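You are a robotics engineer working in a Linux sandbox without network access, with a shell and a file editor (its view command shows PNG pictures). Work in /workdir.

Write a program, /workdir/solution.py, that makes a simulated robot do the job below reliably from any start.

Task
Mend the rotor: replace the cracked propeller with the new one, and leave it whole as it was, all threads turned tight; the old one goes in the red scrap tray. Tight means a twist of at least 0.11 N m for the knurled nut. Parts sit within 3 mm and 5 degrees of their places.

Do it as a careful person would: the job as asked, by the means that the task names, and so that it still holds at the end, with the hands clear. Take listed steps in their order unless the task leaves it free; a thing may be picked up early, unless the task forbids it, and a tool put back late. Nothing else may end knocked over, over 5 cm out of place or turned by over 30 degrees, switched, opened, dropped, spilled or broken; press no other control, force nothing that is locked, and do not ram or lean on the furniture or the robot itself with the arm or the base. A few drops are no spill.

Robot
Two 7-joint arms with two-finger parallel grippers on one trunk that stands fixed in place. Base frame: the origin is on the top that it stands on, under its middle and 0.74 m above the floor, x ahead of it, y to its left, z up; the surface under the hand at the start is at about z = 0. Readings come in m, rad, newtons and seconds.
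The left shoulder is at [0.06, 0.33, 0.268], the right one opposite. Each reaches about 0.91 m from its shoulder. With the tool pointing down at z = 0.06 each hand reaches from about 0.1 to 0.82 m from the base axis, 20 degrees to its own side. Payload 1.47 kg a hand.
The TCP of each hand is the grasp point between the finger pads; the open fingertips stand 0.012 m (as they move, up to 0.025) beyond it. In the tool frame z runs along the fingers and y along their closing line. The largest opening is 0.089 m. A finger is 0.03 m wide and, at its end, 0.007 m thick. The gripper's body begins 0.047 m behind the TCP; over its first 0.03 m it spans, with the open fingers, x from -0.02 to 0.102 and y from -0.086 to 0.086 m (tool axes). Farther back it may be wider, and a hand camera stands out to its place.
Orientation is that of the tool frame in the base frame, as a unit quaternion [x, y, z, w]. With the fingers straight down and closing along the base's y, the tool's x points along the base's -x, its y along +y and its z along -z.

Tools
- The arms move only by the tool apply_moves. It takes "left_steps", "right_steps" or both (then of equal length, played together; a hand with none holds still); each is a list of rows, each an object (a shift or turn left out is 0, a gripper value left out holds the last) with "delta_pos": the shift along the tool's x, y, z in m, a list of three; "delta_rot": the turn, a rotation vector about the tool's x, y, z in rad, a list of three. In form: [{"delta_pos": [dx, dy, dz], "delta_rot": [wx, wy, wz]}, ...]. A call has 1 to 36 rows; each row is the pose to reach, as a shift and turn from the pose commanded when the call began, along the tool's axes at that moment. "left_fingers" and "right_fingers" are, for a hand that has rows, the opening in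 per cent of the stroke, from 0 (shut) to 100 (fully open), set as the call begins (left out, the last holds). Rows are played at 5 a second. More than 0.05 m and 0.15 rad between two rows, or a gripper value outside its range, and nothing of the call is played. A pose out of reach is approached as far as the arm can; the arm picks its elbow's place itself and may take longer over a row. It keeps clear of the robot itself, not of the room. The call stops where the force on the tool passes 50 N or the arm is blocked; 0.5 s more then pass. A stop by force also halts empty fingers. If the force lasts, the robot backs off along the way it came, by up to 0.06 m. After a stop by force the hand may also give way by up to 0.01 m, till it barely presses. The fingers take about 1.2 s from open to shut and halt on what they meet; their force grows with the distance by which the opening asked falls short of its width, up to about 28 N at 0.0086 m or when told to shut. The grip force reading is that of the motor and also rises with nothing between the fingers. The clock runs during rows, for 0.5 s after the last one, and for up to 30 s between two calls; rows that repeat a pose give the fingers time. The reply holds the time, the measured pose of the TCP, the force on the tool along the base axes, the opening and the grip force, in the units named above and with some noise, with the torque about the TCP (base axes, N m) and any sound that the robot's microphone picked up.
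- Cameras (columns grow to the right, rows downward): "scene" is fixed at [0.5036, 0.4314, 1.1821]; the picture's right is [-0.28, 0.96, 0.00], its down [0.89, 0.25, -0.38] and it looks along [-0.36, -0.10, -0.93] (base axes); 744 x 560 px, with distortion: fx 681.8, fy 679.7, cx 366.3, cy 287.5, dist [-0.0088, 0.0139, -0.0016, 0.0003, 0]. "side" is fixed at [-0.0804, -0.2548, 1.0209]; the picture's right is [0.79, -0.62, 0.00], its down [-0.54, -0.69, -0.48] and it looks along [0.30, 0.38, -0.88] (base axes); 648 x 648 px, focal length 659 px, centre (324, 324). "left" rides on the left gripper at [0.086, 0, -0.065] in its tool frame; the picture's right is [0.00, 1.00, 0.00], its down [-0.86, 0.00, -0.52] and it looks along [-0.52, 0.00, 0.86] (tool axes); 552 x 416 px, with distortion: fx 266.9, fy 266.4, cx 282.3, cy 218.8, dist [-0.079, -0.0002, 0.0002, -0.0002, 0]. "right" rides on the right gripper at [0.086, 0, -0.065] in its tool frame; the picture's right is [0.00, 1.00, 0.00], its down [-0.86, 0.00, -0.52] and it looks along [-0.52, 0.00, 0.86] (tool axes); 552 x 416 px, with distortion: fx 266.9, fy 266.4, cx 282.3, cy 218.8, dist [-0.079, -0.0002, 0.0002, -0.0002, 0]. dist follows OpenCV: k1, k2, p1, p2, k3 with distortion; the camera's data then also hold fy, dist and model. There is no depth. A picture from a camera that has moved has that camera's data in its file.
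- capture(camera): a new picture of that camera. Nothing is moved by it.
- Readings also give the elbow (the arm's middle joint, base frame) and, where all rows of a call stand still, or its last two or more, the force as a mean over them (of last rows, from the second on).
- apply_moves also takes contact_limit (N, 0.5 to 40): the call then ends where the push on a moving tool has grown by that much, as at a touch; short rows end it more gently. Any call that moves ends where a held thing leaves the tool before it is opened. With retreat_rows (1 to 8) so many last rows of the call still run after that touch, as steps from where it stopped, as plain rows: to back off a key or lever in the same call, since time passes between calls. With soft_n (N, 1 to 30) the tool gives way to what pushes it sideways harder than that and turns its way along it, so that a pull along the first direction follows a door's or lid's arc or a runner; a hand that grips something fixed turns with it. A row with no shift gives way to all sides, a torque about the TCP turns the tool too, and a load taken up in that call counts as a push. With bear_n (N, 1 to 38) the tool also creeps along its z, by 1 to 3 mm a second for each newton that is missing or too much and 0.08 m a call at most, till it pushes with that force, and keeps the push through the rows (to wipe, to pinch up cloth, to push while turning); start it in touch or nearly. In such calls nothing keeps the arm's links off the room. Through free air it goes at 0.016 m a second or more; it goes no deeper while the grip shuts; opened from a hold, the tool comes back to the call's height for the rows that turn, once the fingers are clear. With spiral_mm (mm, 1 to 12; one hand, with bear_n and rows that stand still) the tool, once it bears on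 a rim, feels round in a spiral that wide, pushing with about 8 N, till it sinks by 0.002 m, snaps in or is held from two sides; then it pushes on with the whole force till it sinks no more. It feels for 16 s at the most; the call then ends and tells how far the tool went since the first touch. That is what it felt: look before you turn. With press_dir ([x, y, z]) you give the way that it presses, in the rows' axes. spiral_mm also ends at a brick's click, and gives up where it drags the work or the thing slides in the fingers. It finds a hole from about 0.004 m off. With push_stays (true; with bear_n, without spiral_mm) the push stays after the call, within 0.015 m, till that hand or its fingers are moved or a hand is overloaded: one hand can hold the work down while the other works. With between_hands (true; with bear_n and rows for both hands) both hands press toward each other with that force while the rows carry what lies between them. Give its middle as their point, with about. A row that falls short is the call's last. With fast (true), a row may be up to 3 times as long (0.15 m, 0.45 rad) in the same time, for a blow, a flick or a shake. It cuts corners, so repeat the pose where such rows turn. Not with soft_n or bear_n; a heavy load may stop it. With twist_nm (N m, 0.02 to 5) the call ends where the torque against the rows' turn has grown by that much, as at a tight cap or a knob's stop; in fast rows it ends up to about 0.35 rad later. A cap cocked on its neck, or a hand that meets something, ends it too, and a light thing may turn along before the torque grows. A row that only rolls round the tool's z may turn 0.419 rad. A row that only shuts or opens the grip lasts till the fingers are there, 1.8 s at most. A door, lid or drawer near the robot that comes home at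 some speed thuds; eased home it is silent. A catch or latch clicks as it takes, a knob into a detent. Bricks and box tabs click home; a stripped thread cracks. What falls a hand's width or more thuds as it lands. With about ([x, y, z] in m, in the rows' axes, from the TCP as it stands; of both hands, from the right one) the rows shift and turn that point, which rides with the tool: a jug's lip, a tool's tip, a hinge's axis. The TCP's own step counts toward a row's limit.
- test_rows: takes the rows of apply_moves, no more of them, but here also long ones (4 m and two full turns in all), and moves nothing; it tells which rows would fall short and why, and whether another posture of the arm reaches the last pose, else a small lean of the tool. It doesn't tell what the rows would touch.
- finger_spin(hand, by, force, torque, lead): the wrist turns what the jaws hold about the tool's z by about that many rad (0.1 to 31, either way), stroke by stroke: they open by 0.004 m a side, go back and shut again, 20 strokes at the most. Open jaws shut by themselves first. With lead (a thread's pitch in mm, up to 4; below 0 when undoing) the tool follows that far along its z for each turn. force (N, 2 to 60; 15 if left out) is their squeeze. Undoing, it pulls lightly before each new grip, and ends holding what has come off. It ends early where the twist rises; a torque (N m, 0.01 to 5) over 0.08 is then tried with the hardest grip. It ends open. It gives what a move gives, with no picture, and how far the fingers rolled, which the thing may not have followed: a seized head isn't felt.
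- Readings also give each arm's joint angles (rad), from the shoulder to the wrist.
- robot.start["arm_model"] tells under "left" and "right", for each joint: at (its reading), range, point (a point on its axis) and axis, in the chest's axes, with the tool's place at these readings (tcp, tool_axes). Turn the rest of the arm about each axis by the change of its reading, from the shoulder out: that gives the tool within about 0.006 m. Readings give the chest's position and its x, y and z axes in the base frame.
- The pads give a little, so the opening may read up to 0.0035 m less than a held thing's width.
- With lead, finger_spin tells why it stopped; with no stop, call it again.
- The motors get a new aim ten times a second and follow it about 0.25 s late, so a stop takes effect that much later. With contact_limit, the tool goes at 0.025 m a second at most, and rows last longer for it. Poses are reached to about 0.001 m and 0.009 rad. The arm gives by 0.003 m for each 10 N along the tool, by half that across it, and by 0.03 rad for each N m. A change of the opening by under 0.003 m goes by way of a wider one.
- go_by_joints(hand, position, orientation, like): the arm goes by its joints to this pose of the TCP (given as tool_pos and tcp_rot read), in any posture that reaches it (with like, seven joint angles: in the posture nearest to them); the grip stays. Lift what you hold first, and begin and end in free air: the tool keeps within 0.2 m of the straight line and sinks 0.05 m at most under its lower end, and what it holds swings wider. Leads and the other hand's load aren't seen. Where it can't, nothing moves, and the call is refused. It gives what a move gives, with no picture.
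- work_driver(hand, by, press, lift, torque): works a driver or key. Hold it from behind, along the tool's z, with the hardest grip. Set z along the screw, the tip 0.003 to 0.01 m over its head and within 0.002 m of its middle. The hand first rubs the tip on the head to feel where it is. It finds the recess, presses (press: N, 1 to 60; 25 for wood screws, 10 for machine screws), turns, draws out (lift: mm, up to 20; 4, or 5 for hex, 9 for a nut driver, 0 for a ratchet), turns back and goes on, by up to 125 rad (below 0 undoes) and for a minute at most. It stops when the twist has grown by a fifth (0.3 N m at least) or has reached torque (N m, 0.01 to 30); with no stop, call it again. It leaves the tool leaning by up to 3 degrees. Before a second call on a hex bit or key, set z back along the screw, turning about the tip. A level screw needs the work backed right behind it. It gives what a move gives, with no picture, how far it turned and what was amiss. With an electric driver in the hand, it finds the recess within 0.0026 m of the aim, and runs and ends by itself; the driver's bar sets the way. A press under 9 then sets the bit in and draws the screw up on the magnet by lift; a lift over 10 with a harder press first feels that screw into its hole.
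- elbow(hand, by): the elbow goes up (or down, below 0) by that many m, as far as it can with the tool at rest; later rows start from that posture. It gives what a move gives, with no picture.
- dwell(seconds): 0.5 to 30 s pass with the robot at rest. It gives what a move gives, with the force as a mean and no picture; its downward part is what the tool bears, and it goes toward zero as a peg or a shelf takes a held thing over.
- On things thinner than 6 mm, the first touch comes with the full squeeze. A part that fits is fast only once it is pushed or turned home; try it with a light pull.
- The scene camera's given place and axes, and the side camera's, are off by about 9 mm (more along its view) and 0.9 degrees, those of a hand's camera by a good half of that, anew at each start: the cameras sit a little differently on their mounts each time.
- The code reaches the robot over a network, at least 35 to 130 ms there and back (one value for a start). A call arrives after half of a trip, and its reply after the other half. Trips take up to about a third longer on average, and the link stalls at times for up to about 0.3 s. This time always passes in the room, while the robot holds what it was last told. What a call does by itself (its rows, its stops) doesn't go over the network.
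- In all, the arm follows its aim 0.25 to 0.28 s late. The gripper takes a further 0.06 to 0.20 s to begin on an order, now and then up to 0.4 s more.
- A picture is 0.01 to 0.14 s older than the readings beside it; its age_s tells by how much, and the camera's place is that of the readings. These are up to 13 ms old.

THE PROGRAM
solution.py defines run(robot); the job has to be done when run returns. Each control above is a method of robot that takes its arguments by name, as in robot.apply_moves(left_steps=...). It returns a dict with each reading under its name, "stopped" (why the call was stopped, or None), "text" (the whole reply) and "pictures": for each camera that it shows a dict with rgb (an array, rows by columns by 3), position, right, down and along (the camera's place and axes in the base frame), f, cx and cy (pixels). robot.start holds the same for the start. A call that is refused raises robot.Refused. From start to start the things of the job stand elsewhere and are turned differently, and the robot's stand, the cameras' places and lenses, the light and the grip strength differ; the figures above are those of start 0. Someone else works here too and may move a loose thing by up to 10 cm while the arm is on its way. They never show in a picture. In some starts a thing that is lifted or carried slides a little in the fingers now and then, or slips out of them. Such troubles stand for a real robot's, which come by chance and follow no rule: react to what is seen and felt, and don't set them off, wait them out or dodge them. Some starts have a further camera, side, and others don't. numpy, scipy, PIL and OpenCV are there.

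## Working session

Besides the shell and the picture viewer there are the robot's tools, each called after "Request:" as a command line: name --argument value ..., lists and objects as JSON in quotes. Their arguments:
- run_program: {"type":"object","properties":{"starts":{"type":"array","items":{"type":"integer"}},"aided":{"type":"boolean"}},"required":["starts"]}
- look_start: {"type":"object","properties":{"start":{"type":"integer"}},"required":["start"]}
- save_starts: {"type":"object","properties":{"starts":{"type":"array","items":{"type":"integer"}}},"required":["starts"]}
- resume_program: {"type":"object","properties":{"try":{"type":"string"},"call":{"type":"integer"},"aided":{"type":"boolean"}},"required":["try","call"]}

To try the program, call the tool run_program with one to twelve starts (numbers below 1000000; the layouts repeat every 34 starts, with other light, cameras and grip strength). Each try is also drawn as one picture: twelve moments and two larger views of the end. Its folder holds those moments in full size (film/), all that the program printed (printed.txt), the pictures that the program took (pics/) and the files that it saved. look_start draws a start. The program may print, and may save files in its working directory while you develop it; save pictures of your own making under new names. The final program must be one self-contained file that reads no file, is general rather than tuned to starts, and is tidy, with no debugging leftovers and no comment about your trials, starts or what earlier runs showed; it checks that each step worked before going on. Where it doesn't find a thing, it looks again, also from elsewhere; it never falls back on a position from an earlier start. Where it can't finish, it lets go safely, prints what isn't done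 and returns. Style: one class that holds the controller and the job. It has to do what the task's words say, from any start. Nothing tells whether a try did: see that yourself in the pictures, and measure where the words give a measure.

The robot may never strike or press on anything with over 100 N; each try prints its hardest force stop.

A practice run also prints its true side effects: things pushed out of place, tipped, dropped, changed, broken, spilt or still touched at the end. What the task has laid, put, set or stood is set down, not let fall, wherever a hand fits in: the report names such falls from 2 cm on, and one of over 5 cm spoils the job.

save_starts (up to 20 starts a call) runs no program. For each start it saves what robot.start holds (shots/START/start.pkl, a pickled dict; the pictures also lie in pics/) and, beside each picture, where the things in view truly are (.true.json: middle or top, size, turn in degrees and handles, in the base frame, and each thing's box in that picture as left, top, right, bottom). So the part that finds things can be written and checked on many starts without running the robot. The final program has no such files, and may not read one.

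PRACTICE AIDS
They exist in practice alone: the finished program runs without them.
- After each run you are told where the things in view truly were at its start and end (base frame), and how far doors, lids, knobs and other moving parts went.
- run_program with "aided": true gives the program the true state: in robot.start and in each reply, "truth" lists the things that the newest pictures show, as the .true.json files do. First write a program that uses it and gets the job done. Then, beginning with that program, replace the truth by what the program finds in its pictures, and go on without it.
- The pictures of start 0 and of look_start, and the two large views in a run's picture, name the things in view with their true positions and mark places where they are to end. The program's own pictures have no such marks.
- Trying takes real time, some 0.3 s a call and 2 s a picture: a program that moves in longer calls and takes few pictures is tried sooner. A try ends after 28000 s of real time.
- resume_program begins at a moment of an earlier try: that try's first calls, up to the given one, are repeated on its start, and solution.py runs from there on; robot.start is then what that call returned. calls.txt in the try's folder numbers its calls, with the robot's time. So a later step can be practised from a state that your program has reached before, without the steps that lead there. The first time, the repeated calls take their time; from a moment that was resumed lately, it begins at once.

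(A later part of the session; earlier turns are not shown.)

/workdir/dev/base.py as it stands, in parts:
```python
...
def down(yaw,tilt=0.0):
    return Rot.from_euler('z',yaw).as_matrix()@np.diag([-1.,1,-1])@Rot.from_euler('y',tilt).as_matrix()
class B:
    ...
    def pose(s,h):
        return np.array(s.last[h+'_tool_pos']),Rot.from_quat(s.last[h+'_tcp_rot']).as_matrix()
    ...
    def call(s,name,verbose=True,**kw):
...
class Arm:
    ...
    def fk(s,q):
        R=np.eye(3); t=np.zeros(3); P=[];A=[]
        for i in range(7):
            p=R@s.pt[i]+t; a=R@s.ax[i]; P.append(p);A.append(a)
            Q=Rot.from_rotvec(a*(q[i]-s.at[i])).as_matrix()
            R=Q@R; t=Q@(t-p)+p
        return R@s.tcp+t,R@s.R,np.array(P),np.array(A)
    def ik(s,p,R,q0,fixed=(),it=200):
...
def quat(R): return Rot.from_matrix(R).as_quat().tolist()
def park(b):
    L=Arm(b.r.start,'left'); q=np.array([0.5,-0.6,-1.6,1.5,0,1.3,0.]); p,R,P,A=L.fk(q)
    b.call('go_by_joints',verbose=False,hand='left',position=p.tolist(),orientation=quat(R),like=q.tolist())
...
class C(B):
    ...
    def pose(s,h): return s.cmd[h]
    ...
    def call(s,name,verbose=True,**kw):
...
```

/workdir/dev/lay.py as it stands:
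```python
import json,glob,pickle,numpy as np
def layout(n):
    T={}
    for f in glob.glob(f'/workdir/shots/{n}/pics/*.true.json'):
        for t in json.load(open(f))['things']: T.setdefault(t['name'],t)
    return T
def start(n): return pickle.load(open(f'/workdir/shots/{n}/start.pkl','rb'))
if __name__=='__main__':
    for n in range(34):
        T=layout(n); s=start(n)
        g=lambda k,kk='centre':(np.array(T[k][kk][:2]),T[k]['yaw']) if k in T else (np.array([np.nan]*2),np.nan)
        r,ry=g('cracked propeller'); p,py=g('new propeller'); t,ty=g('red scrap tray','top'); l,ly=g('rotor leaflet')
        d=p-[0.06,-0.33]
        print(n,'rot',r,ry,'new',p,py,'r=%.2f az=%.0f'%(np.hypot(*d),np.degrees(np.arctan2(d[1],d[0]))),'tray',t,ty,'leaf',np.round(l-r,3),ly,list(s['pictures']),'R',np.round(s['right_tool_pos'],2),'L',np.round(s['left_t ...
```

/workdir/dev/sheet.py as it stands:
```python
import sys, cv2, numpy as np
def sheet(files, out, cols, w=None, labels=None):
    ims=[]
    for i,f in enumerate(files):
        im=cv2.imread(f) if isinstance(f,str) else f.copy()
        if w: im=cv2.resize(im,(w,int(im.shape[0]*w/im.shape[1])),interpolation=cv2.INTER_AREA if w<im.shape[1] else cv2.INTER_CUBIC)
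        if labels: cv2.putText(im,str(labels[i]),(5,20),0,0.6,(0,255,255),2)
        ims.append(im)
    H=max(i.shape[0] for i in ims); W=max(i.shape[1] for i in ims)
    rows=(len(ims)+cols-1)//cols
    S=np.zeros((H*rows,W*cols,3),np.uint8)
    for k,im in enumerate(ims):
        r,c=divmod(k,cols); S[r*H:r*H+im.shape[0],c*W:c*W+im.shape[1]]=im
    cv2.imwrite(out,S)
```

```bash
cd /workdir; cat > /tmp/k1.py <<'EOF'
import sys; sys.path.insert(0,'/workdir/dev')
from lay import *; from base import *
A=Arm(start(1),'right')
for az in (60,):
  for r in (0.16,0.2,0.23,0.26,0.3,0.35,0.4):
    for z in (0.026,0.07,0.12,0.2,0.3):
        p=np.array([0.06+r*np.cos(np.radians(az)),-0.33+r*np.sin(np.radians(az)),z])
        out=[]
        for q3 in (0,-0.3,-0.6,0.3,0.6):
            q,e=A.ik(p,down(np.radians(-150)),[np.radians(az),0,q3,2,0,1,0],fixed=(2,))
            t,R,P,X=A.fk(q)
            out.append('q3=%+.1f q1=%.2f q2=%+.2f q4=%.2f U=(%.2f,%.3f)%s'%(q3,q[0],q[1],q[3],P[2][0],P[2][1],'' if e<1e-3 else '!'))
        print(r,z,' | '.join(out))
EOF
python3 /tmp/k1.py
```

```text
0.16 0.026 q3=+0.0 q1=1.05 q2=-1.07 q4=3.16 U=(-0.07,-0.553)! | q3=-0.3 q1=1.09 q2=-1.04 q4=3.16 U=(-0.06,-0.555)! | q3=-0.6 q1=1.19 q2=-0.99 q4=3.16 U=(-0.03,-0.557)! | q3=+0.3 q1=1.00 q2=-1.04 q4=3.16 U=(-0.08,-0.543)! | q3=+0.6 q1=0.90 q2=-0.99 q4=3.16 U=(-0.09,-0.523)!
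0.16 0.07 q3=+0.0 q1=1.05 q2=-1.22 q4=3.16 U=(-0.08,-0.568)! | q3=-0.3 q1=1.17 q2=-1.22 q4=3.16 U=(-0.05,-0.583)! | q3=-0.6 q1=1.32 q2=-1.25 q4=3.16 U=(-0.01,-0.599)! | q3=+0.3 q1=0.93 q2=-1.22 q4=3.16 U=(-0.11,-0.550)! | q3=+0.6 q1=0.78 q2=-1.25 q4=3.16 U=(-0.14,-0.525)!
0.16 0.12 q3=+0.0 q1=1.05 q2=-1.28 q4=3.16 U=(-0.08,-0.573)! | q3=-0.3 q1=1.27 q2=-1.30 q4=3.16 U=(-0.02,-0.600)! | q3=-0.6 q1=1.53 q2=-1.41 q4=3.14 U=(0.05,-0.619) | q3=+0.3 q1=0.82 q2=-1.30 q4=3.16 U=(-0.13,-0.537)! | q3=+0.6 q1=0.57 q2=-1.41 q4=3.14 U=(-0.18,-0.485)
0.16 0.2 q3=+0.0 q1=1.05 q2=-1.27 q4=2.94 U=(-0.08,-0.572) | q3=-0.3 q1=1.46 q2=-1.33 q4=2.93 U=(0.03,-0.613) | q3=-0.6 q1=2.03 q2=-1.60 q4=2.88 U=(0.19,-0.592) | q3=+0.3 q1=0.64 q2=-1.33 q4=2.93 U=(-0.17,-0.499) | q3=+0.6 q1=0.06 q2=-1.60 q4=2.88 U=(-0.23,-0.348)
0.16 0.3 q3=+0.0 q1=1.05 q2=-1.16 q4=2.62 U=(-0.07,-0.563) | q3=-0.3 q1=1.71 q2=-1.25 q4=2.61 U=(0.10,-0.606) | q3=-0.6 q1=2.37 q2=-1.48 q4=2.57 U=(0.27,-0.533)! | q3=+0.3 q1=0.38 q2=-1.25 q4=2.61 U=(-0.20,-0.434) | q3=+0.6 q1=-0.13 q2=-1.41 q4=2.58 U=(-0.23,-0.292)!
0.2 0.026 q3=+0.0 q1=1.05 q2=-0.48 q4=3.16 U=(-0.01,-0.448)! | q3=-0.3 q1=1.21 q2=-0.49 q4=3.16 U=(0.01,-0.458)! | q3=-0.6 q1=1.39 q2=-0.51 q4=3.16 U=(0.03,-0.472)! | q3=+0.3 q1=0.89 q2=-0.49 q4=3.16 U=(-0.03,-0.437)! | q3=+0.6 q1=0.71 q2=-0.51 q4=3.16 U=(-0.05,-0.424)!
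0.2 0.07 q3=+0.0 q1=1.05 q2=-0.77 q4=3.16 U=(-0.04,-0.506)! | q3=-0.3 q1=1.23 q2=-0.78 q4=3.15 U=(-0.01,-0.525) | q3=-0.6 q1=1.43 q2=-0.84 q4=3.13 U=(0.03,-0.546) | q3=+0.3 q1=0.86 q2=-0.78 q4=3.15 U=(-0.07,-0.487) | q3=+0.6 q1=0.66 q2=-0.84 q4=3.13 U=(-0.11,-0.464)
0.2 0.12 q3=+0.0 q1=1.05 q2=-0.95 q4=3.08 U=(-0.06,-0.537) | q3=-0.3 q1=1.29 q2=-0.98 q4=3.07 U=(-0.01,-0.563) | q3=-0.6 q1=1.55 q2=-1.07 q4=3.04 U=(0.05,-0.588) | q3=+0.3 q1=0.81 q2=-0.98 q4=3.07 U=(-0.11,-0.505) | q3=+0.6 q1=0.54 q2=-1.07 q4=3.05 U=(-0.16,-0.463)
0.2 0.2 q3=+0.0 q1=1.05 q2=-1.04 q4=2.88 U=(-0.07,-0.549) | q3=-0.3 q1=1.41 q2=-1.09 q4=2.87 U=(0.02,-0.586) | q3=-0.6 q1=1.84 q2=-1.27 q4=2.83 U=(0.14,-0.600) | q3=+0.3 q1=0.68 q2=-1.09 q4=2.87 U=(-0.14,-0.494) | q3=+0.6 q1=0.25 q2=-1.27 q4=2.83 U=(-0.21,-0.399)
0.2 0.3 q3=+0.0 q1=1.05 q2=-1.00 q4=2.58 U=(-0.06,-0.544) | q3=-0.3 q1=1.58 q2=-1.07 q4=2.56 U=(0.06,-0.587) | q3=-0.6 q1=2.62 q2=-1.57 q4=2.47 U=(0.31,-0.476)! | q3=+0.3 q1=0.51 q2=-1.07 q4=2.56 U=(-0.16,-0.455) | q3=+0.6 q1=-0.61 q2=-1.62 q4=2.46 U=(-0.18,-0.162)!
0.23 0.026 q3=+0.0 q1=1.05 q2=-0.33 q4=3.09 U=(0.01,-0.412) | q3=-0.3 q1=1.25 q2=-0.34 q4=3.09 U=(0.03,-0.422) | q3=-0.6 q1=1.47 q2=-0.36 q4=3.07 U=(0.05,-0.433) | q3=+0.3 q1=0.84 q2=-0.34 q4=3.09 U=(-0.00,-0.402) | q3=+0.6 q1=0.62 q2=-0.36 q4=3.07 U=(-0.02,-0.391)
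0.23 0.07 q3=+0.0 q1=1.05 q2=-0.57 q4=3.07 U=(-0.02,-0.468) | q3=-0.3 q1=1.26 q2=-0.59 q4=3.06 U=(0.01,-0.485) | q3=-0.6 q1=1.49 q2=-0.64 q4=3.04 U=(0.05,-0.505) | q3=+0.3 q1=0.83 q2=-0.59 q4=3.06 U=(-0.05,-0.450) | q3=+0.6 q1=0.60 q2=-0.64 q4=3.04 U=(-0.08,-0.430)
0.23 0.12 q3=+0.0 q1=1.05 q2=-0.76 q4=2.99 U=(-0.04,-0.505) | q3=-0.3 q1=1.30 q2=-0.78 q4=2.99 U=(0.00,-0.529) | q3=-0.6 q1=1.57 q2=-0.87 q4=2.97 U=(0.06,-0.554) | q3=+0.3 q1=0.79 q2=-0.78 q4=2.99 U=(-0.09,-0.477) | q3=+0.6 q1=0.52 q2=-0.87 q4=2.97 U=(-0.13,-0.442)
0.23 0.2 q3=+0.0 q1=1.05 q2=-0.89 q4=2.81 U=(-0.05,-0.527) | q3=-0.3 q1=1.39 q2=-0.93 q4=2.81 U=(0.02,-0.561) | q3=-0.6 q1=1.78 q2=-1.08 q4=2.78 U=(0.11,-0.582) | q3=+0.3 q1=0.70 q2=-0.93 q4=2.81 U=(-0.12,-0.481) | q3=+0.6 q1=0.31 q2=-1.08 q4=2.78 U=(-0.19,-0.409)
0.23 0.3 q3=+0.0 q1=1.05 q2=-0.88 q4=2.53 U=(-0.05,-0.526) | q3=-0.3 q1=1.53 q2=-0.94 q4=2.52 U=(0.05,-0.566) | q3=-0.6 q1=2.22 q2=-1.24 q4=2.47 U=(0.23,-0.551) | q3=+0.3 q1=0.57 q2=-0.94 q4=2.52 U=(-0.14,-0.457) | q3=+0.6 q1=-0.12 q2=-1.24 q4=2.47 U=(-0.21,-0.296)
0.26 0.026 q3=+0.0 q1=1.05 q2=-0.21 q4=2.99 U=(0.03,-0.383) | q3=-0.3 q1=1.29 q2=-0.22 q4=2.99 U=(0.04,-0.391) | q3=-0.6 q1=1.54 q2=-0.24 q4=2.98 U=(0.06,-0.400) | q3=+0.3 q1=0.80 q2=-0.22 q4=2.99 U=(0.02,-0.375) | q3=+0.6 q1=0.56 q2=-0.24 q4=2.98 U=(0.00,-0.367)
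0.26 0.07 q3=+0.0 q1=1.05 q2=-0.42 q4=2.97 U=(-0.00,-0.434) | q3=-0.3 q1=1.29 q2=-0.44 q4=2.96 U=(0.03,-0.449) | q3=-0.6 q1=1.54 q2=-0.48 q4=2.95 U=(0.06,-0.466) | q3=+0.3 q1=0.80 q2=-0.44 q4=2.96 U=(-0.03,-0.419) | q3=+0.6 q1=0.56 q2=-0.48 q4=2.95 U=(-0.06,-0.402)
0.26 0.12 q3=+0.0 q1=1.05 q2=-0.60 q4=2.91 U=(-0.02,-0.473) | q3=-0.3 q1=1.32 q2=-0.62 q4=2.90 U=(0.02,-0.495) | q3=-0.6 q1=1.59 q2=-0.69 q4=2.89 U=(0.06,-0.518) | q3=+0.3 q1=0.78 q2=-0.62 q4=2.90 U=(-0.06,-0.449) | q3=+0.6 q1=0.50 q2=-0.69 q4=2.89 U=(-0.10,-0.420)
0.26 0.2 q3=+0.0 q1=1.05 q2=-0.74 q4=2.74 U=(-0.04,-0.502) | q3=-0.3 q1=1.38 q2=-0.78 q4=2.74 U=(0.02,-0.532) | q3=-0.6 q1=1.75 q2=-0.90 q4=2.72 U=(0.10,-0.556) | q3=+0.3 q1=0.71 q2=-0.78 q4=2.74 U=(-0.10,-0.464) | q3=+0.6 q1=0.35 q2=-0.90 q4=2.72 U=(-0.16,-0.408)
0.26 0.3 q3=+0.0 q1=1.05 q2=-0.77 q4=2.47 U=(-0.04,-0.506) | q3=-0.3 q1=1.49 q2=-0.81 q4=2.46 U=(0.04,-0.542) | q3=-0.6 q1=2.03 q2=-1.02 q4=2.43 U=(0.17,-0.554) | q3=+0.3 q1=0.61 q2=-0.81 q4=2.46 U=(-0.12,-0.451) | q3=+0.6 q1=0.06 q2=-1.02 q4=2.43 U=(-0.19,-0.345)
0.3 0.026 q3=+0.0 q1=1.05 q2=-0.08 q4=2.85 U=(0.05,-0.351) | q3=-0.3 q1=1.33 q2=-0.09 q4=2.85 U=(0.05,-0.354) | q3=-0.6 q1=1.61 q2=-0.10 q4=2.85 U=(0.06,-0.358) | q3=+0.3 q1=0.76 q2=-0.09 q4=2.85 U=(0.04,-0.347) | q3=+0.6 q1=0.48 q2=-0.10 q4=2.85 U=(0.03,-0.343)
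0.3 0.07 q3=+0.0 q1=1.05 q2=-0.26 q4=2.84 U=(0.02,-0.395) | q3=-0.3 q1=1.32 q2=-0.27 q4=2.84 U=(0.04,-0.406) | q3=-0.6 q1=1.59 q2=-0.30 q4=2.83 U=(0.06,-0.418) | q3=+0.3 q1=0.78 q2=-0.27 q4=2.84 U=(0.00,-0.385) | q3=+0.6 q1=0.51 q2=-0.31 q4=2.83 U=(-0.02,-0.373)
0.3 0.12 q3=+0.0 q1=1.05 q2=-0.42 q4=2.78 U=(0.00,-0.433) | q3=-0.3 q1=1.33 q2=-0.44 q4=2.78 U=(0.03,-0.450) | q3=-0.6 q1=1.62 q2=-0.49 q4=2.77 U=(0.07,-0.469) | q3=+0.3 q1=0.76 q2=-0.44 q4=2.78 U=(-0.03,-0.415) | q3=+0.6 q1=0.48 q2=-0.49 q4=2.77 U=(-0.06,-0.394)
0.3 0.2 q3=+0.0 q1=1.05 q2=-0.57 q4=2.64 U=(-0.02,-0.467) | q3=-0.3 q1=1.38 q2=-0.60 q4=2.64 U=(0.03,-0.491) | q3=-0.6 q1=1.72 q2=-0.69 q4=2.62 U=(0.09,-0.515) | q3=+0.3 q1=0.72 q2=-0.60 q4=2.64 U=(-0.06,-0.438) | q3=+0.6 q1=0.37 q2=-0.69 q4=2.62 U=(-0.11,-0.398)
0.3 0.3 q3=+0.0 q1=1.05 q2=-0.62 q4=2.38 U=(-0.03,-0.477) | q3=-0.3 q1=1.45 q2=-0.65 q4=2.38 U=(0.04,-0.507) | q3=-0.6 q1=1.91 q2=-0.80 q4=2.36 U=(0.13,-0.528) | q3=+0.3 q1=0.64 q2=-0.65 q4=2.38 U=(-0.08,-0.437) | q3=+0.6 q1=0.19 q2=-0.80 q4=2.36 U=(-0.15,-0.369)
0.35 0.026 q3=+0.0 q1=1.05 q2=+0.06 q4=2.68 U=(0.07,-0.316) | q3=-0.3 q1=1.35 q2=+0.06 q4=2.68 U=(0.06,-0.313) | q3=-0.6 q1=1.66 q2=+0.07 q4=2.68 U=(0.06,-0.310) | q3=+0.3 q1=0.74 q2=+0.06 q4=2.68 U=(0.07,-0.318) | q3=+0.6 q1=0.43 q2=+0.07 q4=2.68 U=(0.08,-0.322)
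0.35 0.07 q3=+0.0 q1=1.05 q2=-0.09 q4=2.67 U=(0.05,-0.353) | q3=-0.3 q1=1.34 q2=-0.10 q4=2.67 U=(0.05,-0.357) | q3=-0.6 q1=1.63 q2=-0.11 q4=2.67 U=(0.06,-0.362) | q3=+0.3 q1=0.75 q2=-0.10 q4=2.67 U=(0.04,-0.349) | q3=+0.6 q1=0.46 q2=-0.11 q4=2.67 U=(0.03,-0.344)
0.35 0.12 q3=+0.0 q1=1.05 q2=-0.23 q4=2.62 U=(0.03,-0.388) | q3=-0.3 q1=1.34 q2=-0.24 q4=2.62 U=(0.04,-0.398) | q3=-0.6 q1=1.64 q2=-0.28 q4=2.62 U=(0.07,-0.409) | q3=+0.3 q1=0.75 q2=-0.24 q4=2.62 U=(0.01,-0.378) | q3=+0.6 q1=0.46 q2=-0.28 q4=2.62 U=(-0.01,-0.365)
0.35 0.2 q3=+0.0 q1=1.05 q2=-0.37 q4=2.50 U=(0.01,-0.423) | q3=-0.3 q1=1.37 q2=-0.39 q4=2.49 U=(0.04,-0.440) | q3=-0.6 q1=1.70 q2=-0.46 q4=2.49 U=(0.08,-0.458) | q3=+0.3 q1=0.73 q2=-0.39 q4=2.49 U=(-0.02,-0.404) | q3=+0.6 q1=0.40 q2=-0.46 q4=2.49 U=(-0.06,-0.380)
0.35 0.3 q3=+0.0 q1=1.05 q2=-0.44 q4=2.26 U=(-0.00,-0.438) | q3=-0.3 q1=1.42 q2=-0.46 q4=2.25 U=(0.04,-0.459) | q3=-0.6 q1=1.81 q2=-0.55 q4=2.25 U=(0.10,-0.480) | q3=+0.3 q1=0.68 q2=-0.46 q4=2.26 U=(-0.04,-0.412) | q3=+0.6 q1=0.28 q2=-0.55 q4=2.25 U=(-0.09,-0.373)
0.4 0.026 q3=+0.0 q1=1.05 q2=+0.18 q4=2.51 U=(0.09,-0.284) | q3=-0.3 q1=1.36 q2=+0.19 q4=2.51 U=(0.07,-0.276) | q3=-0.6 q1=1.68 q2=+0.22 q4=2.50 U=(0.05,-0.265) | q3=+0.3 q1=0.73 q2=+0.19 q4=2.51 U=(0.10,-0.293) | q3=+0.6 q1=0.41 q2=+0.22 q4=2.50 U=(0.12,-0.304)
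0.4 0.07 q3=+0.0 q1=1.05 q2=+0.06 q4=2.49 U=(0.07,-0.316) | q3=-0.3 q1=1.35 q2=+0.06 q4=2.49 U=(0.06,-0.313) | q3=-0.6 q1=1.65 q2=+0.07 q4=2.49 U=(0.06,-0.310) | q3=+0.3 q1=0.74 q2=+0.06 q4=2.49 U=(0.07,-0.319) | q3=+0.6 q1=0.44 q2=+0.07 q4=2.49 U=(0.08,-0.322)
0.4 0.12 q3=+0.0 q1=1.05 q2=-0.06 q4=2.45 U=(0.05,-0.346) | q3=-0.3 q1=1.35 q2=-0.07 q4=2.45 U=(0.06,-0.349) | q3=-0.6 q1=1.65 q2=-0.08 q4=2.45 U=(0.06,-0.353) | q3=+0.3 q1=0.75 q2=-0.07 q4=2.45 U=(0.05,-0.343) | q3=+0.6 q1=0.45 q2=-0.08 q4=2.45 U=(0.04,-0.340)
0.4 0.2 q3=+0.0 q1=1.05 q2=-0.20 q4=2.34 U=(0.03,-0.380) | q3=-0.3 q1=1.36 q2=-0.21 q4=2.34 U=(0.05,-0.389) | q3=-0.6 q1=1.68 q2=-0.24 q4=2.33 U=(0.07,-0.400) | q3=+0.3 q1=0.73 q2=-0.21 q4=2.34 U=(0.01,-0.371) | q3=+0.6 q1=0.42 q2=-0.24 q4=2.33 U=(-0.00,-0.358)
0.4 0.3 q3=+0.0 q1=1.05 q2=-0.27 q4=2.11 U=(0.02,-0.397) | q3=-0.3 q1=1.39 q2=-0.28 q4=2.11 U=(0.05,-0.410) | q3=-0.6 q1=1.74 q2=-0.33 q4=2.11 U=(0.08,-0.424) | q3=+0.3 q1=0.71 q2=-0.28 q4=2.11 U=(-0.00,-0.383) | q3=+0.6 q1=0.35 q2=-0.33 q4=2.11 U=(-0.03,-0.363)
```

```bash
cd /workdir/dev; python3 -c "
from sheet import *
ns=[1,23,26,9,7,27,29,10,33]
sheet([f'../shots/{n}/pics/000_scene.png' for n in ns],'/tmp/a.png',3,660,[str(n) for n in ns])"
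```

```text
(no output)
```

View /tmp/a.png

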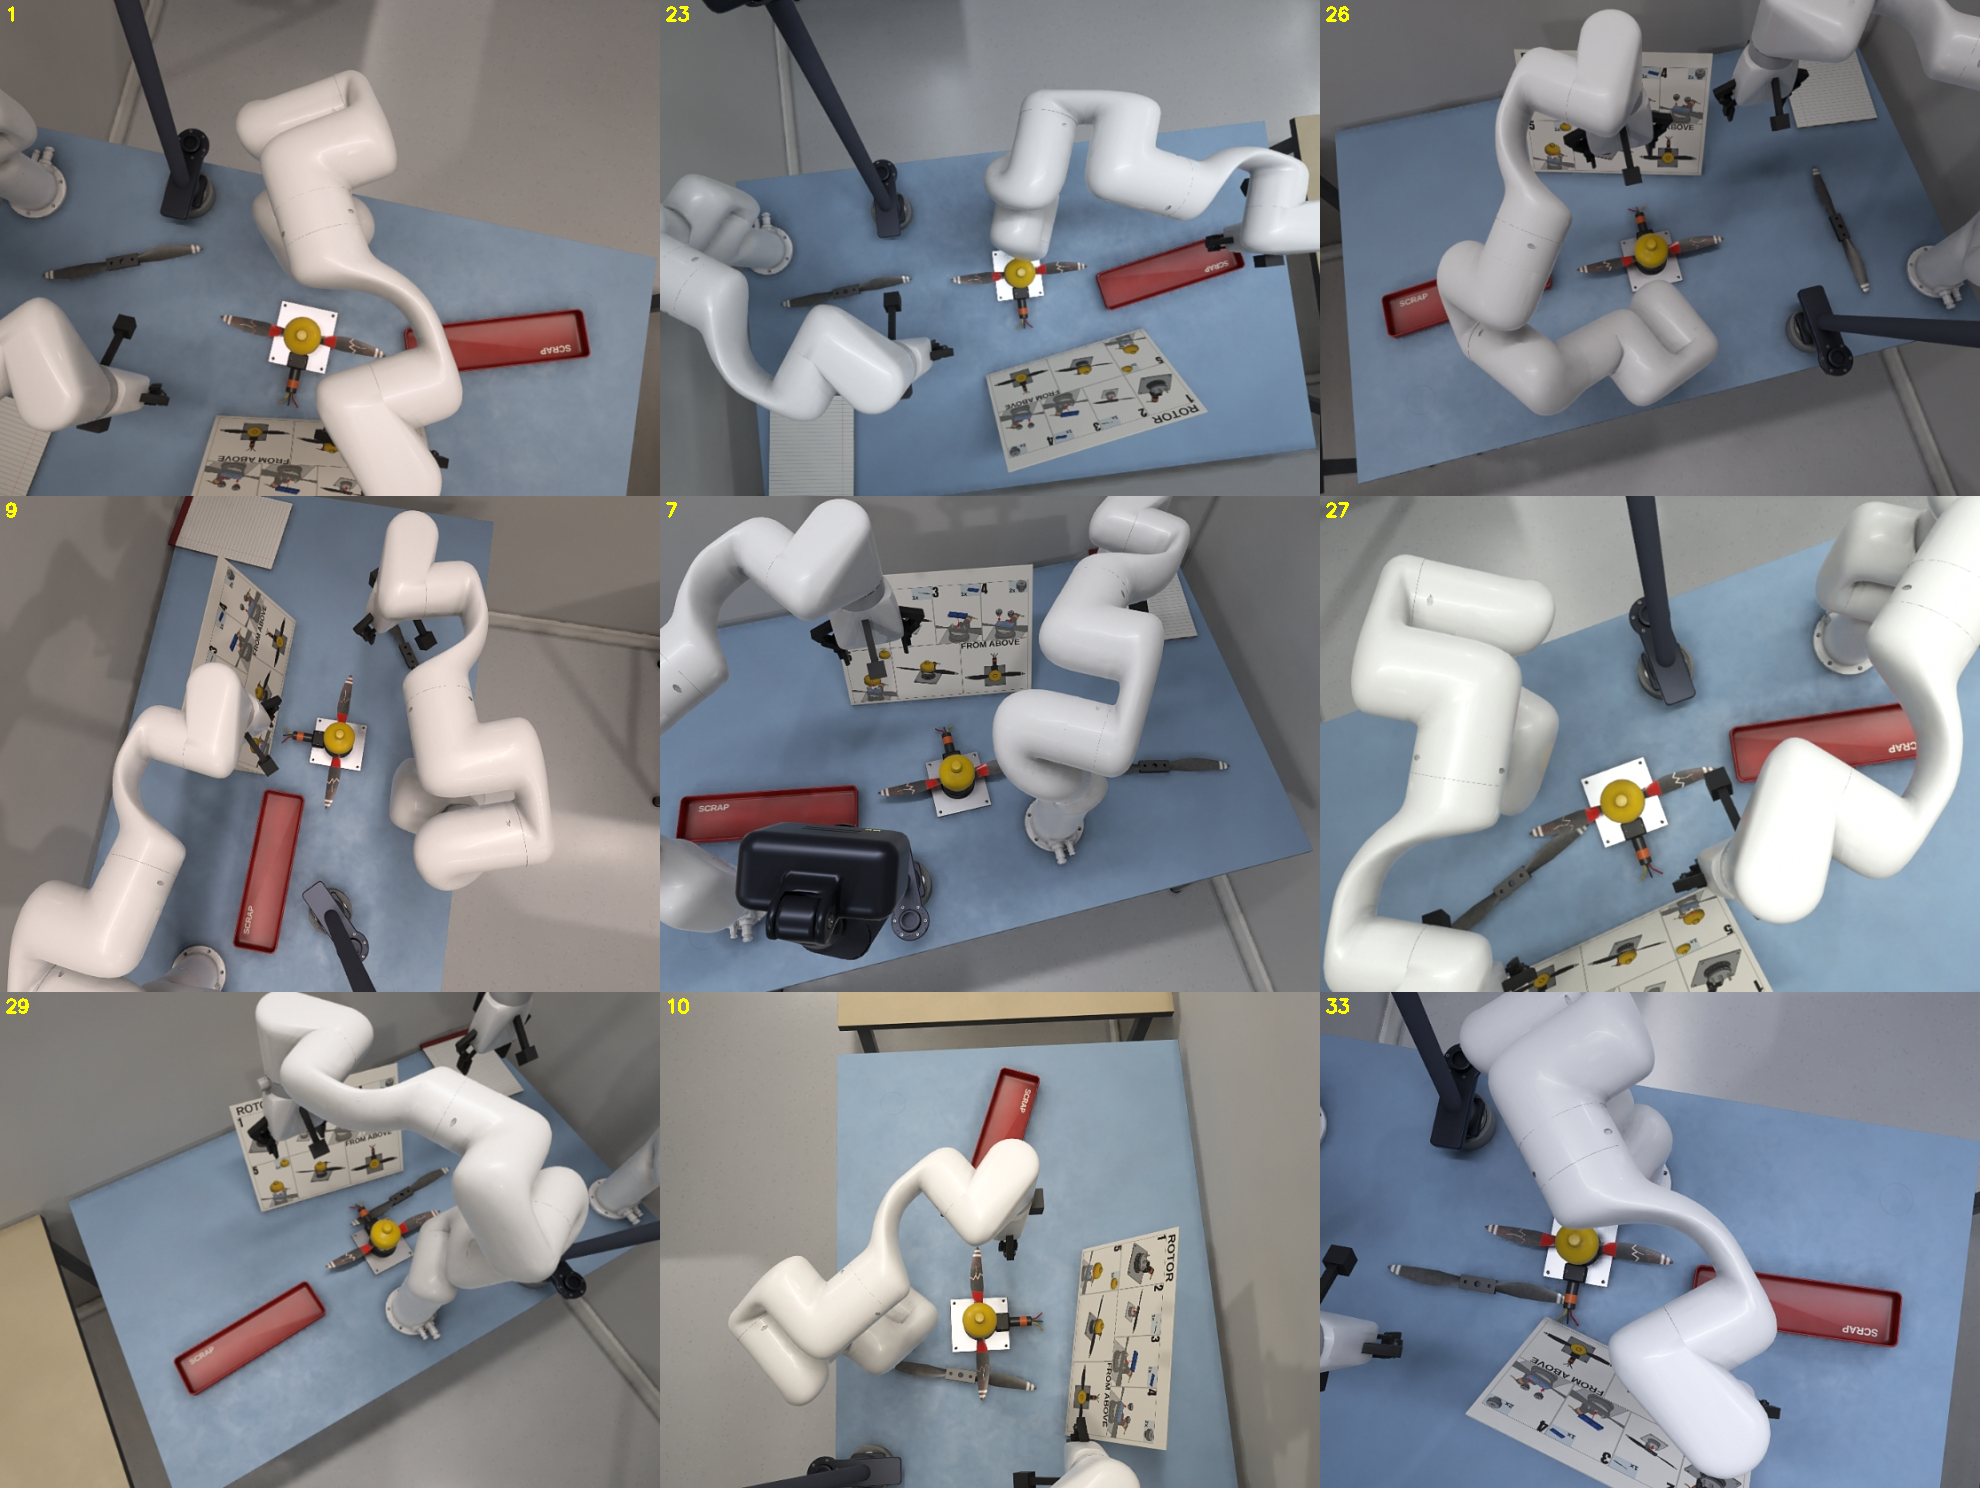

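```bash
cd /workdir; cat > dev/e23.py <<'EOF'
def run(robot):
    b=B(robot); h='right'
    park(b)
    A=Arm(robot.start,h); p=np.array([0.245,0.3,0.2]); R=down(-np.pi)
    q,e=A.ik(p,R,[1.28,0.8,0,1.2,0,1.2,1.3],fixed=(2,))
    b.call('go_by_joints',hand=h,position=p.tolist(),orientation=quat(R),like=q.tolist())
    cmd=p.copy(); log=[]
    def step(d,n=2):
        nonlocal cmd
        d=np.array(d,float); k=int(np.ceil(max(np.linalg.norm(d)/0.01,1)))
        rows=[{'delta_pos':(R.T@d*min(1,(i+1)/k)).tolist()} for i in range(k+n-1)]
        r=b.call('apply_moves',verbose=False,right_steps=rows); cmd=cmd+d
        e=(b.pose(h)[0]-cmd)*1000; w=Rot.from_matrix(b.pose(h)[1]@R.T).as_rotvec()*1000
        print(np.round(d*1000,1),'err',np.round(e,1),'rot',np.round(w),np.array(r['right_joint angles']))
    step([0,0,0])
    for ax in (2,0,1):
        for s in (-1,1):
            for i in range(6):
                d=np.zeros(3); d[ax]=s*0.002; step(d)
    for i in range(3):
        step([0,0,-0.03]); step([0,0,0.03])
    for i in range(10): step([0,0,-0.0005])
    for i in range(10): step([0.0005,0,0])
EOF
cat dev/base.py dev/e23.py > solution.py
```

```text
(no output)
```

Request:
run_program --starts '[1]' --aided true

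```text
start 1: the program ran to its end; ended at 74 s after 65 calls; force stops 0; side effects: none; picture: runs/030_start1/film.png
truly, at the start (base frame, m): new propeller middle [0.172, -0.106, 0.007], turned -67.0 degrees; clamp plate middle [0.245, 0.3, 0.059], turned -90.0 degrees; spinner middle [0.245, 0.3, 0.091], turned -90.0 degrees; cracked propeller middle [0.245, 0.3, 0.049], turned -90.0 degrees; red scrap tray top [0.173, 0.689, 0.004], turned -71.0 degrees; rotor leaflet middle [0.496, 0.386, 0.133], turned -80.0 degrees
truly, at the end (base frame, m): new propeller middle [0.172, -0.106, 0.007], turned -67.0 degrees; spinner middle [0.245, 0.3, 0.091], turned -90.0 degrees; cracked propeller middle [0.245, 0.3, 0.049], turned -90.0 degrees; red scrap tray top [0.173, 0.689, 0.004], turned -71.0 degrees; rotor leaflet middle [0.496, 0.386, 0.133], turned -80.0 degrees; scrap tray middle [0.173, 0.689, 0.015], turned -71.0 degrees
0.3  0.7 -1.6] rot [-0.  2.  2.] [ 1.292  0.719 -0.01   1.185  0.009  1.239  1.279]
[ 0.  0. 30.] err [-0.9 -0.6  0.3] rot [0. 0. 2.] [ 1.292  0.698 -0.009  1.127  0.007  1.314  1.281]
[  0.   0. -30.] err [ 0.7 -0.8  1.9] rot [-0.  2.  2.] [ 1.288  0.71  -0.007  1.189  0.005  1.243  1.278]
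[ 0.  0. 30.] err [-1.3 -0.5  1.5] rot [-0.  2.  4.] [ 1.29   0.7   -0.005  1.122  0.003  1.319  1.281]
[ 0.   0.  -0.5] err [-1.1 -0.5  2. ] rot [-0.  2.  2.] [ 1.288  0.7   -0.005  1.121  0.003  1.321  1.281]
[ 0.   0.  -0.5] err [-0.6 -1.4  1.5] rot [-0.  2.  2.] [ 1.288  0.696 -0.005  1.131  0.003  1.314  1.281]
[ 0.   0.  -0.5] err [ 0.1 -1.   0.5] rot [-0.  2.  2.] [ 1.286  0.698 -0.005  1.131  0.003  1.312  1.279]
[ 0.   0.  -0.5] err [-0.2  0.1  0. ] rot [-0.  2.  2.] [ 1.288  0.703 -0.005  1.126  0.003  1.312  1.281]
[ 0.   0.  -0.5] err [-0.2  0.1  0.5] rot [-0.  2.  2.] [ 1.288  0.703 -0.005  1.126  0.003  1.312  1.281]
[ 0.   0.  -0.5] err [-0.2  0.1  1. ] rot [-0.  2.  2.] [ 1.288  0.703 -0.005  1.126  0.003  1.312  1.281]
[ 0.   0.  -0.5] err [0.  0.  0.1] rot [-0.  2.  2.] [ 1.288  0.703 -0.005  1.129  0.003  1.309  1.281]
[ 0.   0.  -0.5] err [-0.3 -0.3 -0.2] rot [-0.  2.  2.] [ 1.288  0.703 -0.005  1.133  0.003  1.306  1.281]
[ 0.   0.  -0.5] err [-0.2 -0.3  0.2] rot [-0.  2.  2.] [ 1.288  0.703 -0.005  1.133  0.003  1.306  1.281]
[ 0.   0.  -0.5] err [-0.3 -0.3  0.7] rot [-0.  2.  2.] [ 1.288  0.703 -0.005  1.133  0.003  1.306  1.281]
[0.5 0.  0. ] err [ 0.6 -1.   0.6] rot [-0.  2.  2.] [ 1.286  0.702 -0.005  1.136  0.003  1.304  1.279]
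[0.5 0.  0. ] err [ 0.  -0.9  0.6] rot [-0.  2.  2.] [ 1.286  0.702 -0.005  1.136  0.003  1.304  1.279]
[0.5 0.  0. ] err [ 0.7 -0.7 -0.3] rot [-0.  2.  2.] [ 1.285  0.703 -0.005  1.134  0.003  1.304  1.278]
[0.5 0.  0. ] err [ 0.  -0.6 -0.3] rot [-0.  2.  2.] [ 1.285  0.703 -0.005  1.134  0.003  1.304  1.278]
[0.5 0.  0. ] err [ 0.1  0.3 -0.7] rot [-0.  2.  2.] [ 1.285  0.71  -0.005  1.124  0.003  1.307  1.278]
[0.5 0.  0. ] err [-0.5  0.4 -0.5] rot [-0.  2.  2.] [ 1.285  0.71  -0.005  1.124  0.003  1.307  1.278]
[0.5 0.  0. ] err [0.  0.6 0.4] rot [-0.  2.  2.] [ 1.283  0.714 -0.005  1.117  0.005  1.312  1.276]
[0.5 0.  0. ] err [-0.1 -0.4 -0.5] rot [-0.  2.  2.] [ 1.283  0.709 -0.005  1.127  0.005  1.306  1.274]
[0.5 0.  0. ] err [-0.7 -0.3 -0.6] rot [-0.  2.  2.] [ 1.283  0.709 -0.005  1.127  0.005  1.306  1.274]
[0.5 0.  0. ] err [ 0.5 -1.  -0.4] rot [-0.  2.  2.] [ 1.279  0.709 -0.005  1.129  0.005  1.306  1.272]
```

```bash
cd /workdir; d=$(ls -d runs/* | tail -1); cut -c1-200 $d/printed.txt
```

```text
go_by_joints {'hand': 'right', 'position': [0.245, 0.3, 0.2], 'orientation': [1.0, 6.123233995736766e-17, 0.0, 0.0], 'like': [1.2850061887109838, 0.7038321455187748, 0.0, 1.120079503632524, -2.4170235
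[0. 0. 0.] err [ 0.1  0.  -0.3] rot [-0.  2.  2.] [ 1.297  0.703 -0.021  1.121  0.016  1.318  1.276]
[ 0.  0. -2.] err [ 0.1 -0.1  0.7] rot [-0.  2.  2.] [ 1.297  0.703 -0.021  1.122  0.016  1.314  1.276]
[ 0.  0. -2.] err [ 0.1  0.  -0.8] rot [-0.  2.  2.] [ 1.297  0.705 -0.021  1.131  0.014  1.306  1.276]
[ 0.  0. -2.] err [-0.9  0.5  0. ] rot [-0.  2.  2.] [ 1.299  0.707 -0.021  1.133  0.014  1.304  1.278]
[ 0.  0. -2.] err [0.1 0.6 0. ] rot [-0.  2.  2.] [ 1.297  0.709 -0.021  1.134  0.014  1.299  1.276]
[ 0.  0. -2.] err [ 0.   0.7 -0.3] rot [-0.  2.  2.] [ 1.297  0.71  -0.019  1.14   0.014  1.293  1.276]
[ 0.  0. -2.] err [ 0.2 -0.5 -0.2] rot [-0.  2.  2.] [ 1.297  0.705 -0.019  1.152  0.014  1.285  1.276]
[0. 0. 2.] err [ 0.4 -0.2 -0.2] rot [-0.  2.  2.] [ 1.297  0.705 -0.019  1.147  0.014  1.29   1.276]
[0. 0. 2.] err [ 0.2 -0.2 -0.2] rot [-0.  2.  2.] [ 1.297  0.705 -0.019  1.141  0.014  1.295  1.276]
[0. 0. 2.] err [ 0.2  0.1 -0.8] rot [-0.  2.  2.] [ 1.297  0.707 -0.019  1.136  0.014  1.3    1.276]
[0. 0. 2.] err [ 0.2  0.  -0.4] rot [-0.  2.  2.] [ 1.297  0.705 -0.019  1.131  0.014  1.306  1.276]
[0. 0. 2.] err [ 0.3  0.2 -0.2] rot [-0.  2.  2.] [ 1.297  0.703 -0.019  1.126  0.014  1.311  1.276]
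[0. 0. 2.] err [ 0.3 -0.1  0.6] rot [-0.  2.  2.] [ 1.297  0.703 -0.019  1.119  0.014  1.319  1.276]
[-2.  0.  0.] err [-0.1  0.4  0.5] rot [-0.  2.  2.] [ 1.3    0.703 -0.019  1.121  0.014  1.319  1.279]
[-2.  0.  0.] err [-0.2  0.   0.2] rot [-0.  2.  2.] [ 1.302  0.698 -0.017  1.129  0.012  1.314  1.283]
[-2.  0.  0.] err [0.4 0.4 0.9] rot [-0.  2.  2.] [ 1.304  0.698 -0.017  1.126  0.012  1.318  1.285]
[-2.  0.  0.] err [0.6 0.1 0.2] rot [-0.  2.  2.] [ 1.306  0.695 -0.017  1.136  0.012  1.312  1.288]
[-2.  0.  0.] err [ 0.3  0.7 -0.1] rot [0. 0. 2.] [ 1.309  0.693 -0.016  1.138  0.012  1.311  1.292]
[-2.  0.  0.] err [ 0.2  0.1 -0.3] rot [-0.  2.  2.] [ 1.312  0.688 -0.016  1.147  0.012  1.307  1.295]
[2. 0. 0.] err [ 0.8 -0.2 -0.2] rot [-0.  2.  2.] [ 1.309  0.689 -0.016  1.145  0.012  1.307  1.29 ]
[2. 0. 0.] err [ 0.   0.1 -0.1] rot [-0.  2.  2.] [ 1.307  0.693 -0.016  1.138  0.012  1.311  1.288]
[2. 0. 0.] err [-0.1 -0.6  0.8] rot [-0.  2.  2.] [ 1.304  0.693 -0.017  1.136  0.012  1.312  1.285]
[2. 0. 0.] err [-0.9 -0.3  0.8] rot [-0.  2.  2.] [ 1.302  0.695 -0.017  1.133  0.012  1.314  1.285]
[2. 0. 0.] err [ 0.3 -0.6  0.6] rot [-0.  2.  2.] [ 1.297  0.698 -0.017  1.126  0.012  1.318  1.279]
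[2. 0. 0.] err [ 0.4  0.1 -0.4] rot [-0.  2.  2.] [ 1.295  0.703 -0.017  1.121  0.012  1.318  1.276]
[ 0. -2.  0.] err [ 0.6 -0.5 -0.4] rot [-0.  2.  2.] [ 1.293  0.693 -0.017  1.14   0.012  1.309  1.274]
[ 0. -2.  0.] err [ 0.1 -0.9 -0.7] rot [-0.  2.  2.] [ 1.293  0.681 -0.017  1.161  0.012  1.3    1.274]
[ 0. -2.  0.] err [-0.8 -0.1 -0.5] rot [-0.  2.  2.] [ 1.295  0.674 -0.017  1.171  0.012  1.297  1.274]
[ 0. -2.  0.] err [-0.4 -0.2  0. ] rot [-0.  2.  2.] [ 1.293  0.665 -0.017  1.183  0.012  1.293  1.274]
[ 0. -2.  0.] err [-0.1 -0.2  0. ] rot [-0.  2.  2.] [ 1.292  0.656 -0.017  1.199  0.012  1.286  1.272]
[ 0. -2.  0.] err [ 0.3 -0.6 -0.2] rot [-0.  2.  2.] [ 1.29   0.646 -0.017  1.216  0.012  1.281  1.271]
[0. 2. 0.] err [-0.4 -0.5 -0.3] rot [-0.  2.  4.] [ 1.292  0.654 -0.017  1.203  0.012  1.286  1.272]
[0. 2. 0.] err [ 0.6 -1.6  0.5] rot [-0.  2.  2.] [ 1.292  0.66  -0.017  1.19   0.012  1.292  1.271]
[0. 2. 0.] err [ 0.  -1.1  0.8] rot [-0.  2.  4.] [ 1.292  0.67  -0.017  1.173  0.012  1.299  1.274]
[0. 2. 0.] err [ 0.8 -0.6  0.3] rot [-0.  2.  2.] [ 1.292  0.682 -0.017  1.152  0.012  1.307  1.274]
[0. 2. 0.] err [ 0.2 -0.4 -0.2] rot [-0.  2.  2.] [ 1.293  0.691 -0.016  1.14   0.012  1.309  1.276]
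[0. 2. 0.] err [ 1.6 -0.8 -0.2] rot [-0.  2.  2.] [ 1.292  0.702 -0.016  1.122  0.012  1.318  1.274]
[  0.   0. -30.] err [ 0.  -0.2 -0.7] rot [-0.  2.  4.] [ 1.293  0.716 -0.014  1.189  0.01   1.239  1.278]
[ 0.  0. 30.] err [ 0.3 -0.9 -0.9] rot [-0.  2.  2.] [ 1.292  0.7   -0.012  1.129  0.009  1.312  1.278]
[  0.   0. -30.] err [ 0.3  0.7 -1.6] rot [-0.  2.  2.] [ 1.292  0.719 -0.01   1.185  0.009  1.239  1.279]
[ 0.  0. 30.] err [-0.9 -0.6  0.3] rot [0. 0. 2.] [ 1.292  0.698 -0.009  1.127  0.007  1.314  1.281]
[  0.   0. -30.] err [ 0.7 -0.8  1.9] rot [-0.  2.  2.] [ 1.288  0.71  -0.007  1.189  0.005  1.243  1.278]
[ 0.  0. 30.] err [-1.3 -0.5  1.5] rot [-0.  2.  4.] [ 1.29   0.7   -0.005  1.122  0.003  1.319  1.281]
[ 0.   0.  -0.5] err [-1.1 -0.5  2. ] rot [-0.  2.  2.] [ 1.288  0.7   -0.005  1.121  0.003  1.321  1.281]
[ 0.   0.  -0.5] err [-0.6 -1.4  1.5] rot [-0.  2.  2.] [ 1.288  0.696 -0.005  1.131  0.003  1.314  1.281]
[ 0.   0.  -0.5] err [ 0.1 -1.   0.5] rot [-0.  2.  2.] [ 1.286  0.698 -0.005  1.131  0.003  1.312  1.279]
[ 0.   0.  -0.5] err [-0.2  0.1  0. ] rot [-0.  2.  2.] [ 1.288  0.703 -0.005  1.126  0.003  1.312  1.281]
[ 0.   0.  -0.5] err [-0.2  0.1  0.5] rot [-0.  2.  2.] [ 1.288  0.703 -0.005  1.126  0.003  1.312  1.281]
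[ 0.   0.  -0.5] err [-0.2  0.1  1. ] rot [-0.  2.  2.] [ 1.288  0.703 -0.005  1.126  0.003  1.312  1.281]
[ 0.   0.  -0.5] err [0.  0.  0.1] rot [-0.  2.  2.] [ 1.288  0.703 -0.005  1.129  0.003  1.309  1.281]
[ 0.   0.  -0.5] err [-0.3 -0.3 -0.2] rot [-0.  2.  2.] [ 1.288  0.703 -0.005  1.133  0.003  1.306  1.281]
[ 0.   0.  -0.5] err [-0.2 -0.3  0.2] rot [-0.  2.  2.] [ 1.288  0.703 -0.005  1.133  0.003  1.306  1.281]
[ 0.   0.  -0.5] err [-0.3 -0.3  0.7] rot [-0.  2.  2.] [ 1.288  0.703 -0.005  1.133  0.003  1.306  1.281]
[0.5 0.  0. ] err [ 0.6 -1.   0.6] rot [-0.  2.  2.] [ 1.286  0.702 -0.005  1.136  0.003  1.304  1.279]
[0.5 0.  0. ] err [ 0.  -0.9  0.6] rot [-0.  2.  2.] [ 1.286  0.702 -0.005  1.136  0.003  1.304  1.279]
[0.5 0.  0. ] err [ 0.7 -0.7 -0.3] rot [-0.  2.  2.] [ 1.285  0.703 -0.005  1.134  0.003  1.304  1.278]
[0.5 0.  0. ] err [ 0.  -0.6 -0.3] rot [-0.  2.  2.] [ 1.285  0.703 -0.005  1.134  0.003  1.304  1.278]
[0.5 0.  0. ] err [ 0.1  0.3 -0.7] rot [-0.  2.  2.] [ 1.285  0.71  -0.005  1.124  0.003  1.307  1.278]
[0.5 0.  0. ] err [-0.5  0.4 -0.5] rot [-0.  2.  2.] [ 1.285  0.71  -0.005  1.124  0.003  1.307  1.278]
[0.5 0.  0. ] err [0.  0.6 0.4] rot [-0.  2.  2.] [ 1.283  0.714 -0.005  1.117  0.005  1.312  1.276]
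[0.5 0.  0. ] err [-0.1 -0.4 -0.5] rot [-0.  2.  2.] [ 1.283  0.709 -0.005  1.127  0.005  1.306  1.274]
[0.5 0.  0. ] err [-0.7 -0.3 -0.6] rot [-0.  2.  2.] [ 1.283  0.709 -0.005  1.127  0.005  1.306  1.274]
[0.5 0.  0. ] err [ 0.5 -1.  -0.4] rot [-0.  2.  2.] [ 1.279  0.709 -0.005  1.129  0.005  1.306  1.272]
```

```bash
cd /workdir; cat > dev/s1.py <<'EOF'
import numpy as np, cv2
from scipy.spatial.transform import Rotation
np.set_printoptions(precision=4,suppress=True,linewidth=200)
def unit(a): return np.array([np.cos(a),np.sin(a)])
def bearing(v): return float(np.arctan2(v[1],v[0]))
def wrap(a,period=2*np.pi): return (a+period/2)%period-period/2
def upright(psi,tilt=0.0):
    c,s=np.cos(psi),np.sin(psi)
    return np.array([[c,s,0],[s,-c,0],[0,0,-1.]])@Rotation.from_rotvec([0,tilt,0]).as_matrix()
class M:
    def __init__(s,robot):
        s.robot=robot; s.state=robot.start
        s.base={h:np.array(robot.start['arm_model'][h]['point'][0][:2]) for h in('left','right')}
        s.aim={h:s.pose(h) for h in s.base}
    def pose(s,h): return np.array(s.state[h+'_tool_pos']),Rotation.from_quat(s.state[h+'_tcp_rot']).as_matrix()
    def az(s,h,p): return bearing(np.asarray(p)[:2]-s.base[h])
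    def heading(s,h):
        p,R=s.pose(h); q7=s.state[h+'_joint angles'][6]
        guess=s.az(h,p)+(q7 if h=='left' else -q7)
        return guess+wrap(bearing(R[:,0])-guess)
    def call(s,name,**kw):
        r=getattr(s.robot,name)(**kw)
        if 'left_tool_pos' in r: s.state=r
        h=kw.get('hand') or ('left' if 'left_steps' in kw else 'right')
        ex=[l[:200] for l in r['text'].split('\n') if not l.startswith(('left_','right_','chest','t:','left joints','right joints'))]
        print(name,h,r.get('t'),r.get(h+'_tool_pos'),r.get(h+'_joint angles'),ex)
        return r
    def move(s,h,p,psi=None,tilt=0,fingers=None,hold=2):
        p0,R0=s.aim[h]; a0=s.heading(h); a0+=wrap(bearing(R0[:,0])-a0)
        psi=a0 if psi is None else psi; p=np.array(p,float)
        n=int(np.ceil(max(1,np.linalg.norm(p-p0)/0.04,abs(psi-a0)/0.14)))
        poses=[(p0+(p-p0)*k/n,upright(a0+(psi-a0)*k/n,tilt)) for k in range(1,n+1)]
        poses+=[poses[-1]]*hold
        for i in range(0,len(poses),20):
            p0,R0=s.aim[h]
            rows=[{'delta_pos':(R0.T@(a-p0)).tolist(),'delta_rot':Rotation.from_matrix(R0.T@b).as_rotvec().tolist()} for a,b in poses[i:i+20]]
            kw={h+'_steps':rows}
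            if fingers is not None: kw[h+'_fingers']=fingers
            r=s.call('apply_moves',**kw); s.aim[h]=poses[i:i+20][-1]
            if r['stopped'] or 'out of reach' in r['text']: s.aim[h]=s.pose(h); return
    def fk(s,h,q):
        m=s.robot.start['arm_model'][h]; R=np.eye(3); t=np.zeros(3)
        for a,at,pt,ax in zip(q,m['at'],m['point'],m['axis']):
            p=R@pt+t; Q=Rotation.from_rotvec(R@ax*(a-at)).as_matrix(); R=Q@R; t=Q@(t-p)+p
        return R@m['tcp']+t+s.robot.start['chest position'],R@np.array(m['tool_axes']).T
    def joints(s,h,q):
        p,R=s.fk(h,q)
        s.call('go_by_joints',hand=h,position=p.tolist(),orientation=Rotation.from_matrix(R).as_quat().tolist(),like=list(q)); s.aim[h]=(p,R)
    def cap(s,c): return s.robot.capture(camera=c)
def run(robot):
    s=M(robot)
    T={t['name']:t for t in robot.start['truth']}
    sp=T.get('spinner') or T['cracked propeller']; c=np.array(sp['centre'][:2]); front=np.radians(sp['yaw']+90)
    p=s.pose('left')[0]
    if np.linalg.norm(c-s.base['left'])<0.35:
        s.move('left',[p[0],p[1],0.42],hold=0)
        s.joints('left',[0.5,-0.6,-1.6,1.5,0,1.3,0])
    else:
        s.move('left',[p[0],p[1],0.42],hold=0)
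        s.move('left',[*(s.base['left']+0.24*unit(-0.6)),0.58],psi=-0.6-1.5)
    s.cap('scene')
    h='right'; p=s.pose(h)[0]; p[2]=max(p[2],0.33); az=s.az(h,p); sg=np.sign(s.heading(h)-az)
    for k in (2.35,0.8,-0.8,-2.35):
        s.move(h,p,az+sg*k); s.cap(h)
    s.cap('scene')
    s.move(h,p,front,fingers=60)
    s.move(h,[*c,0.3],front); s.cap(h)
    for d,z in((-1.1,0.17),(0,0.22),(1.1,0.17),(0,0.16)):
        s.move(h,[*c,z],front+d); s.cap(h)
    s.cap('scene')
EOF
cp dev/s1.py solution.py
```

```text
(no output)
```

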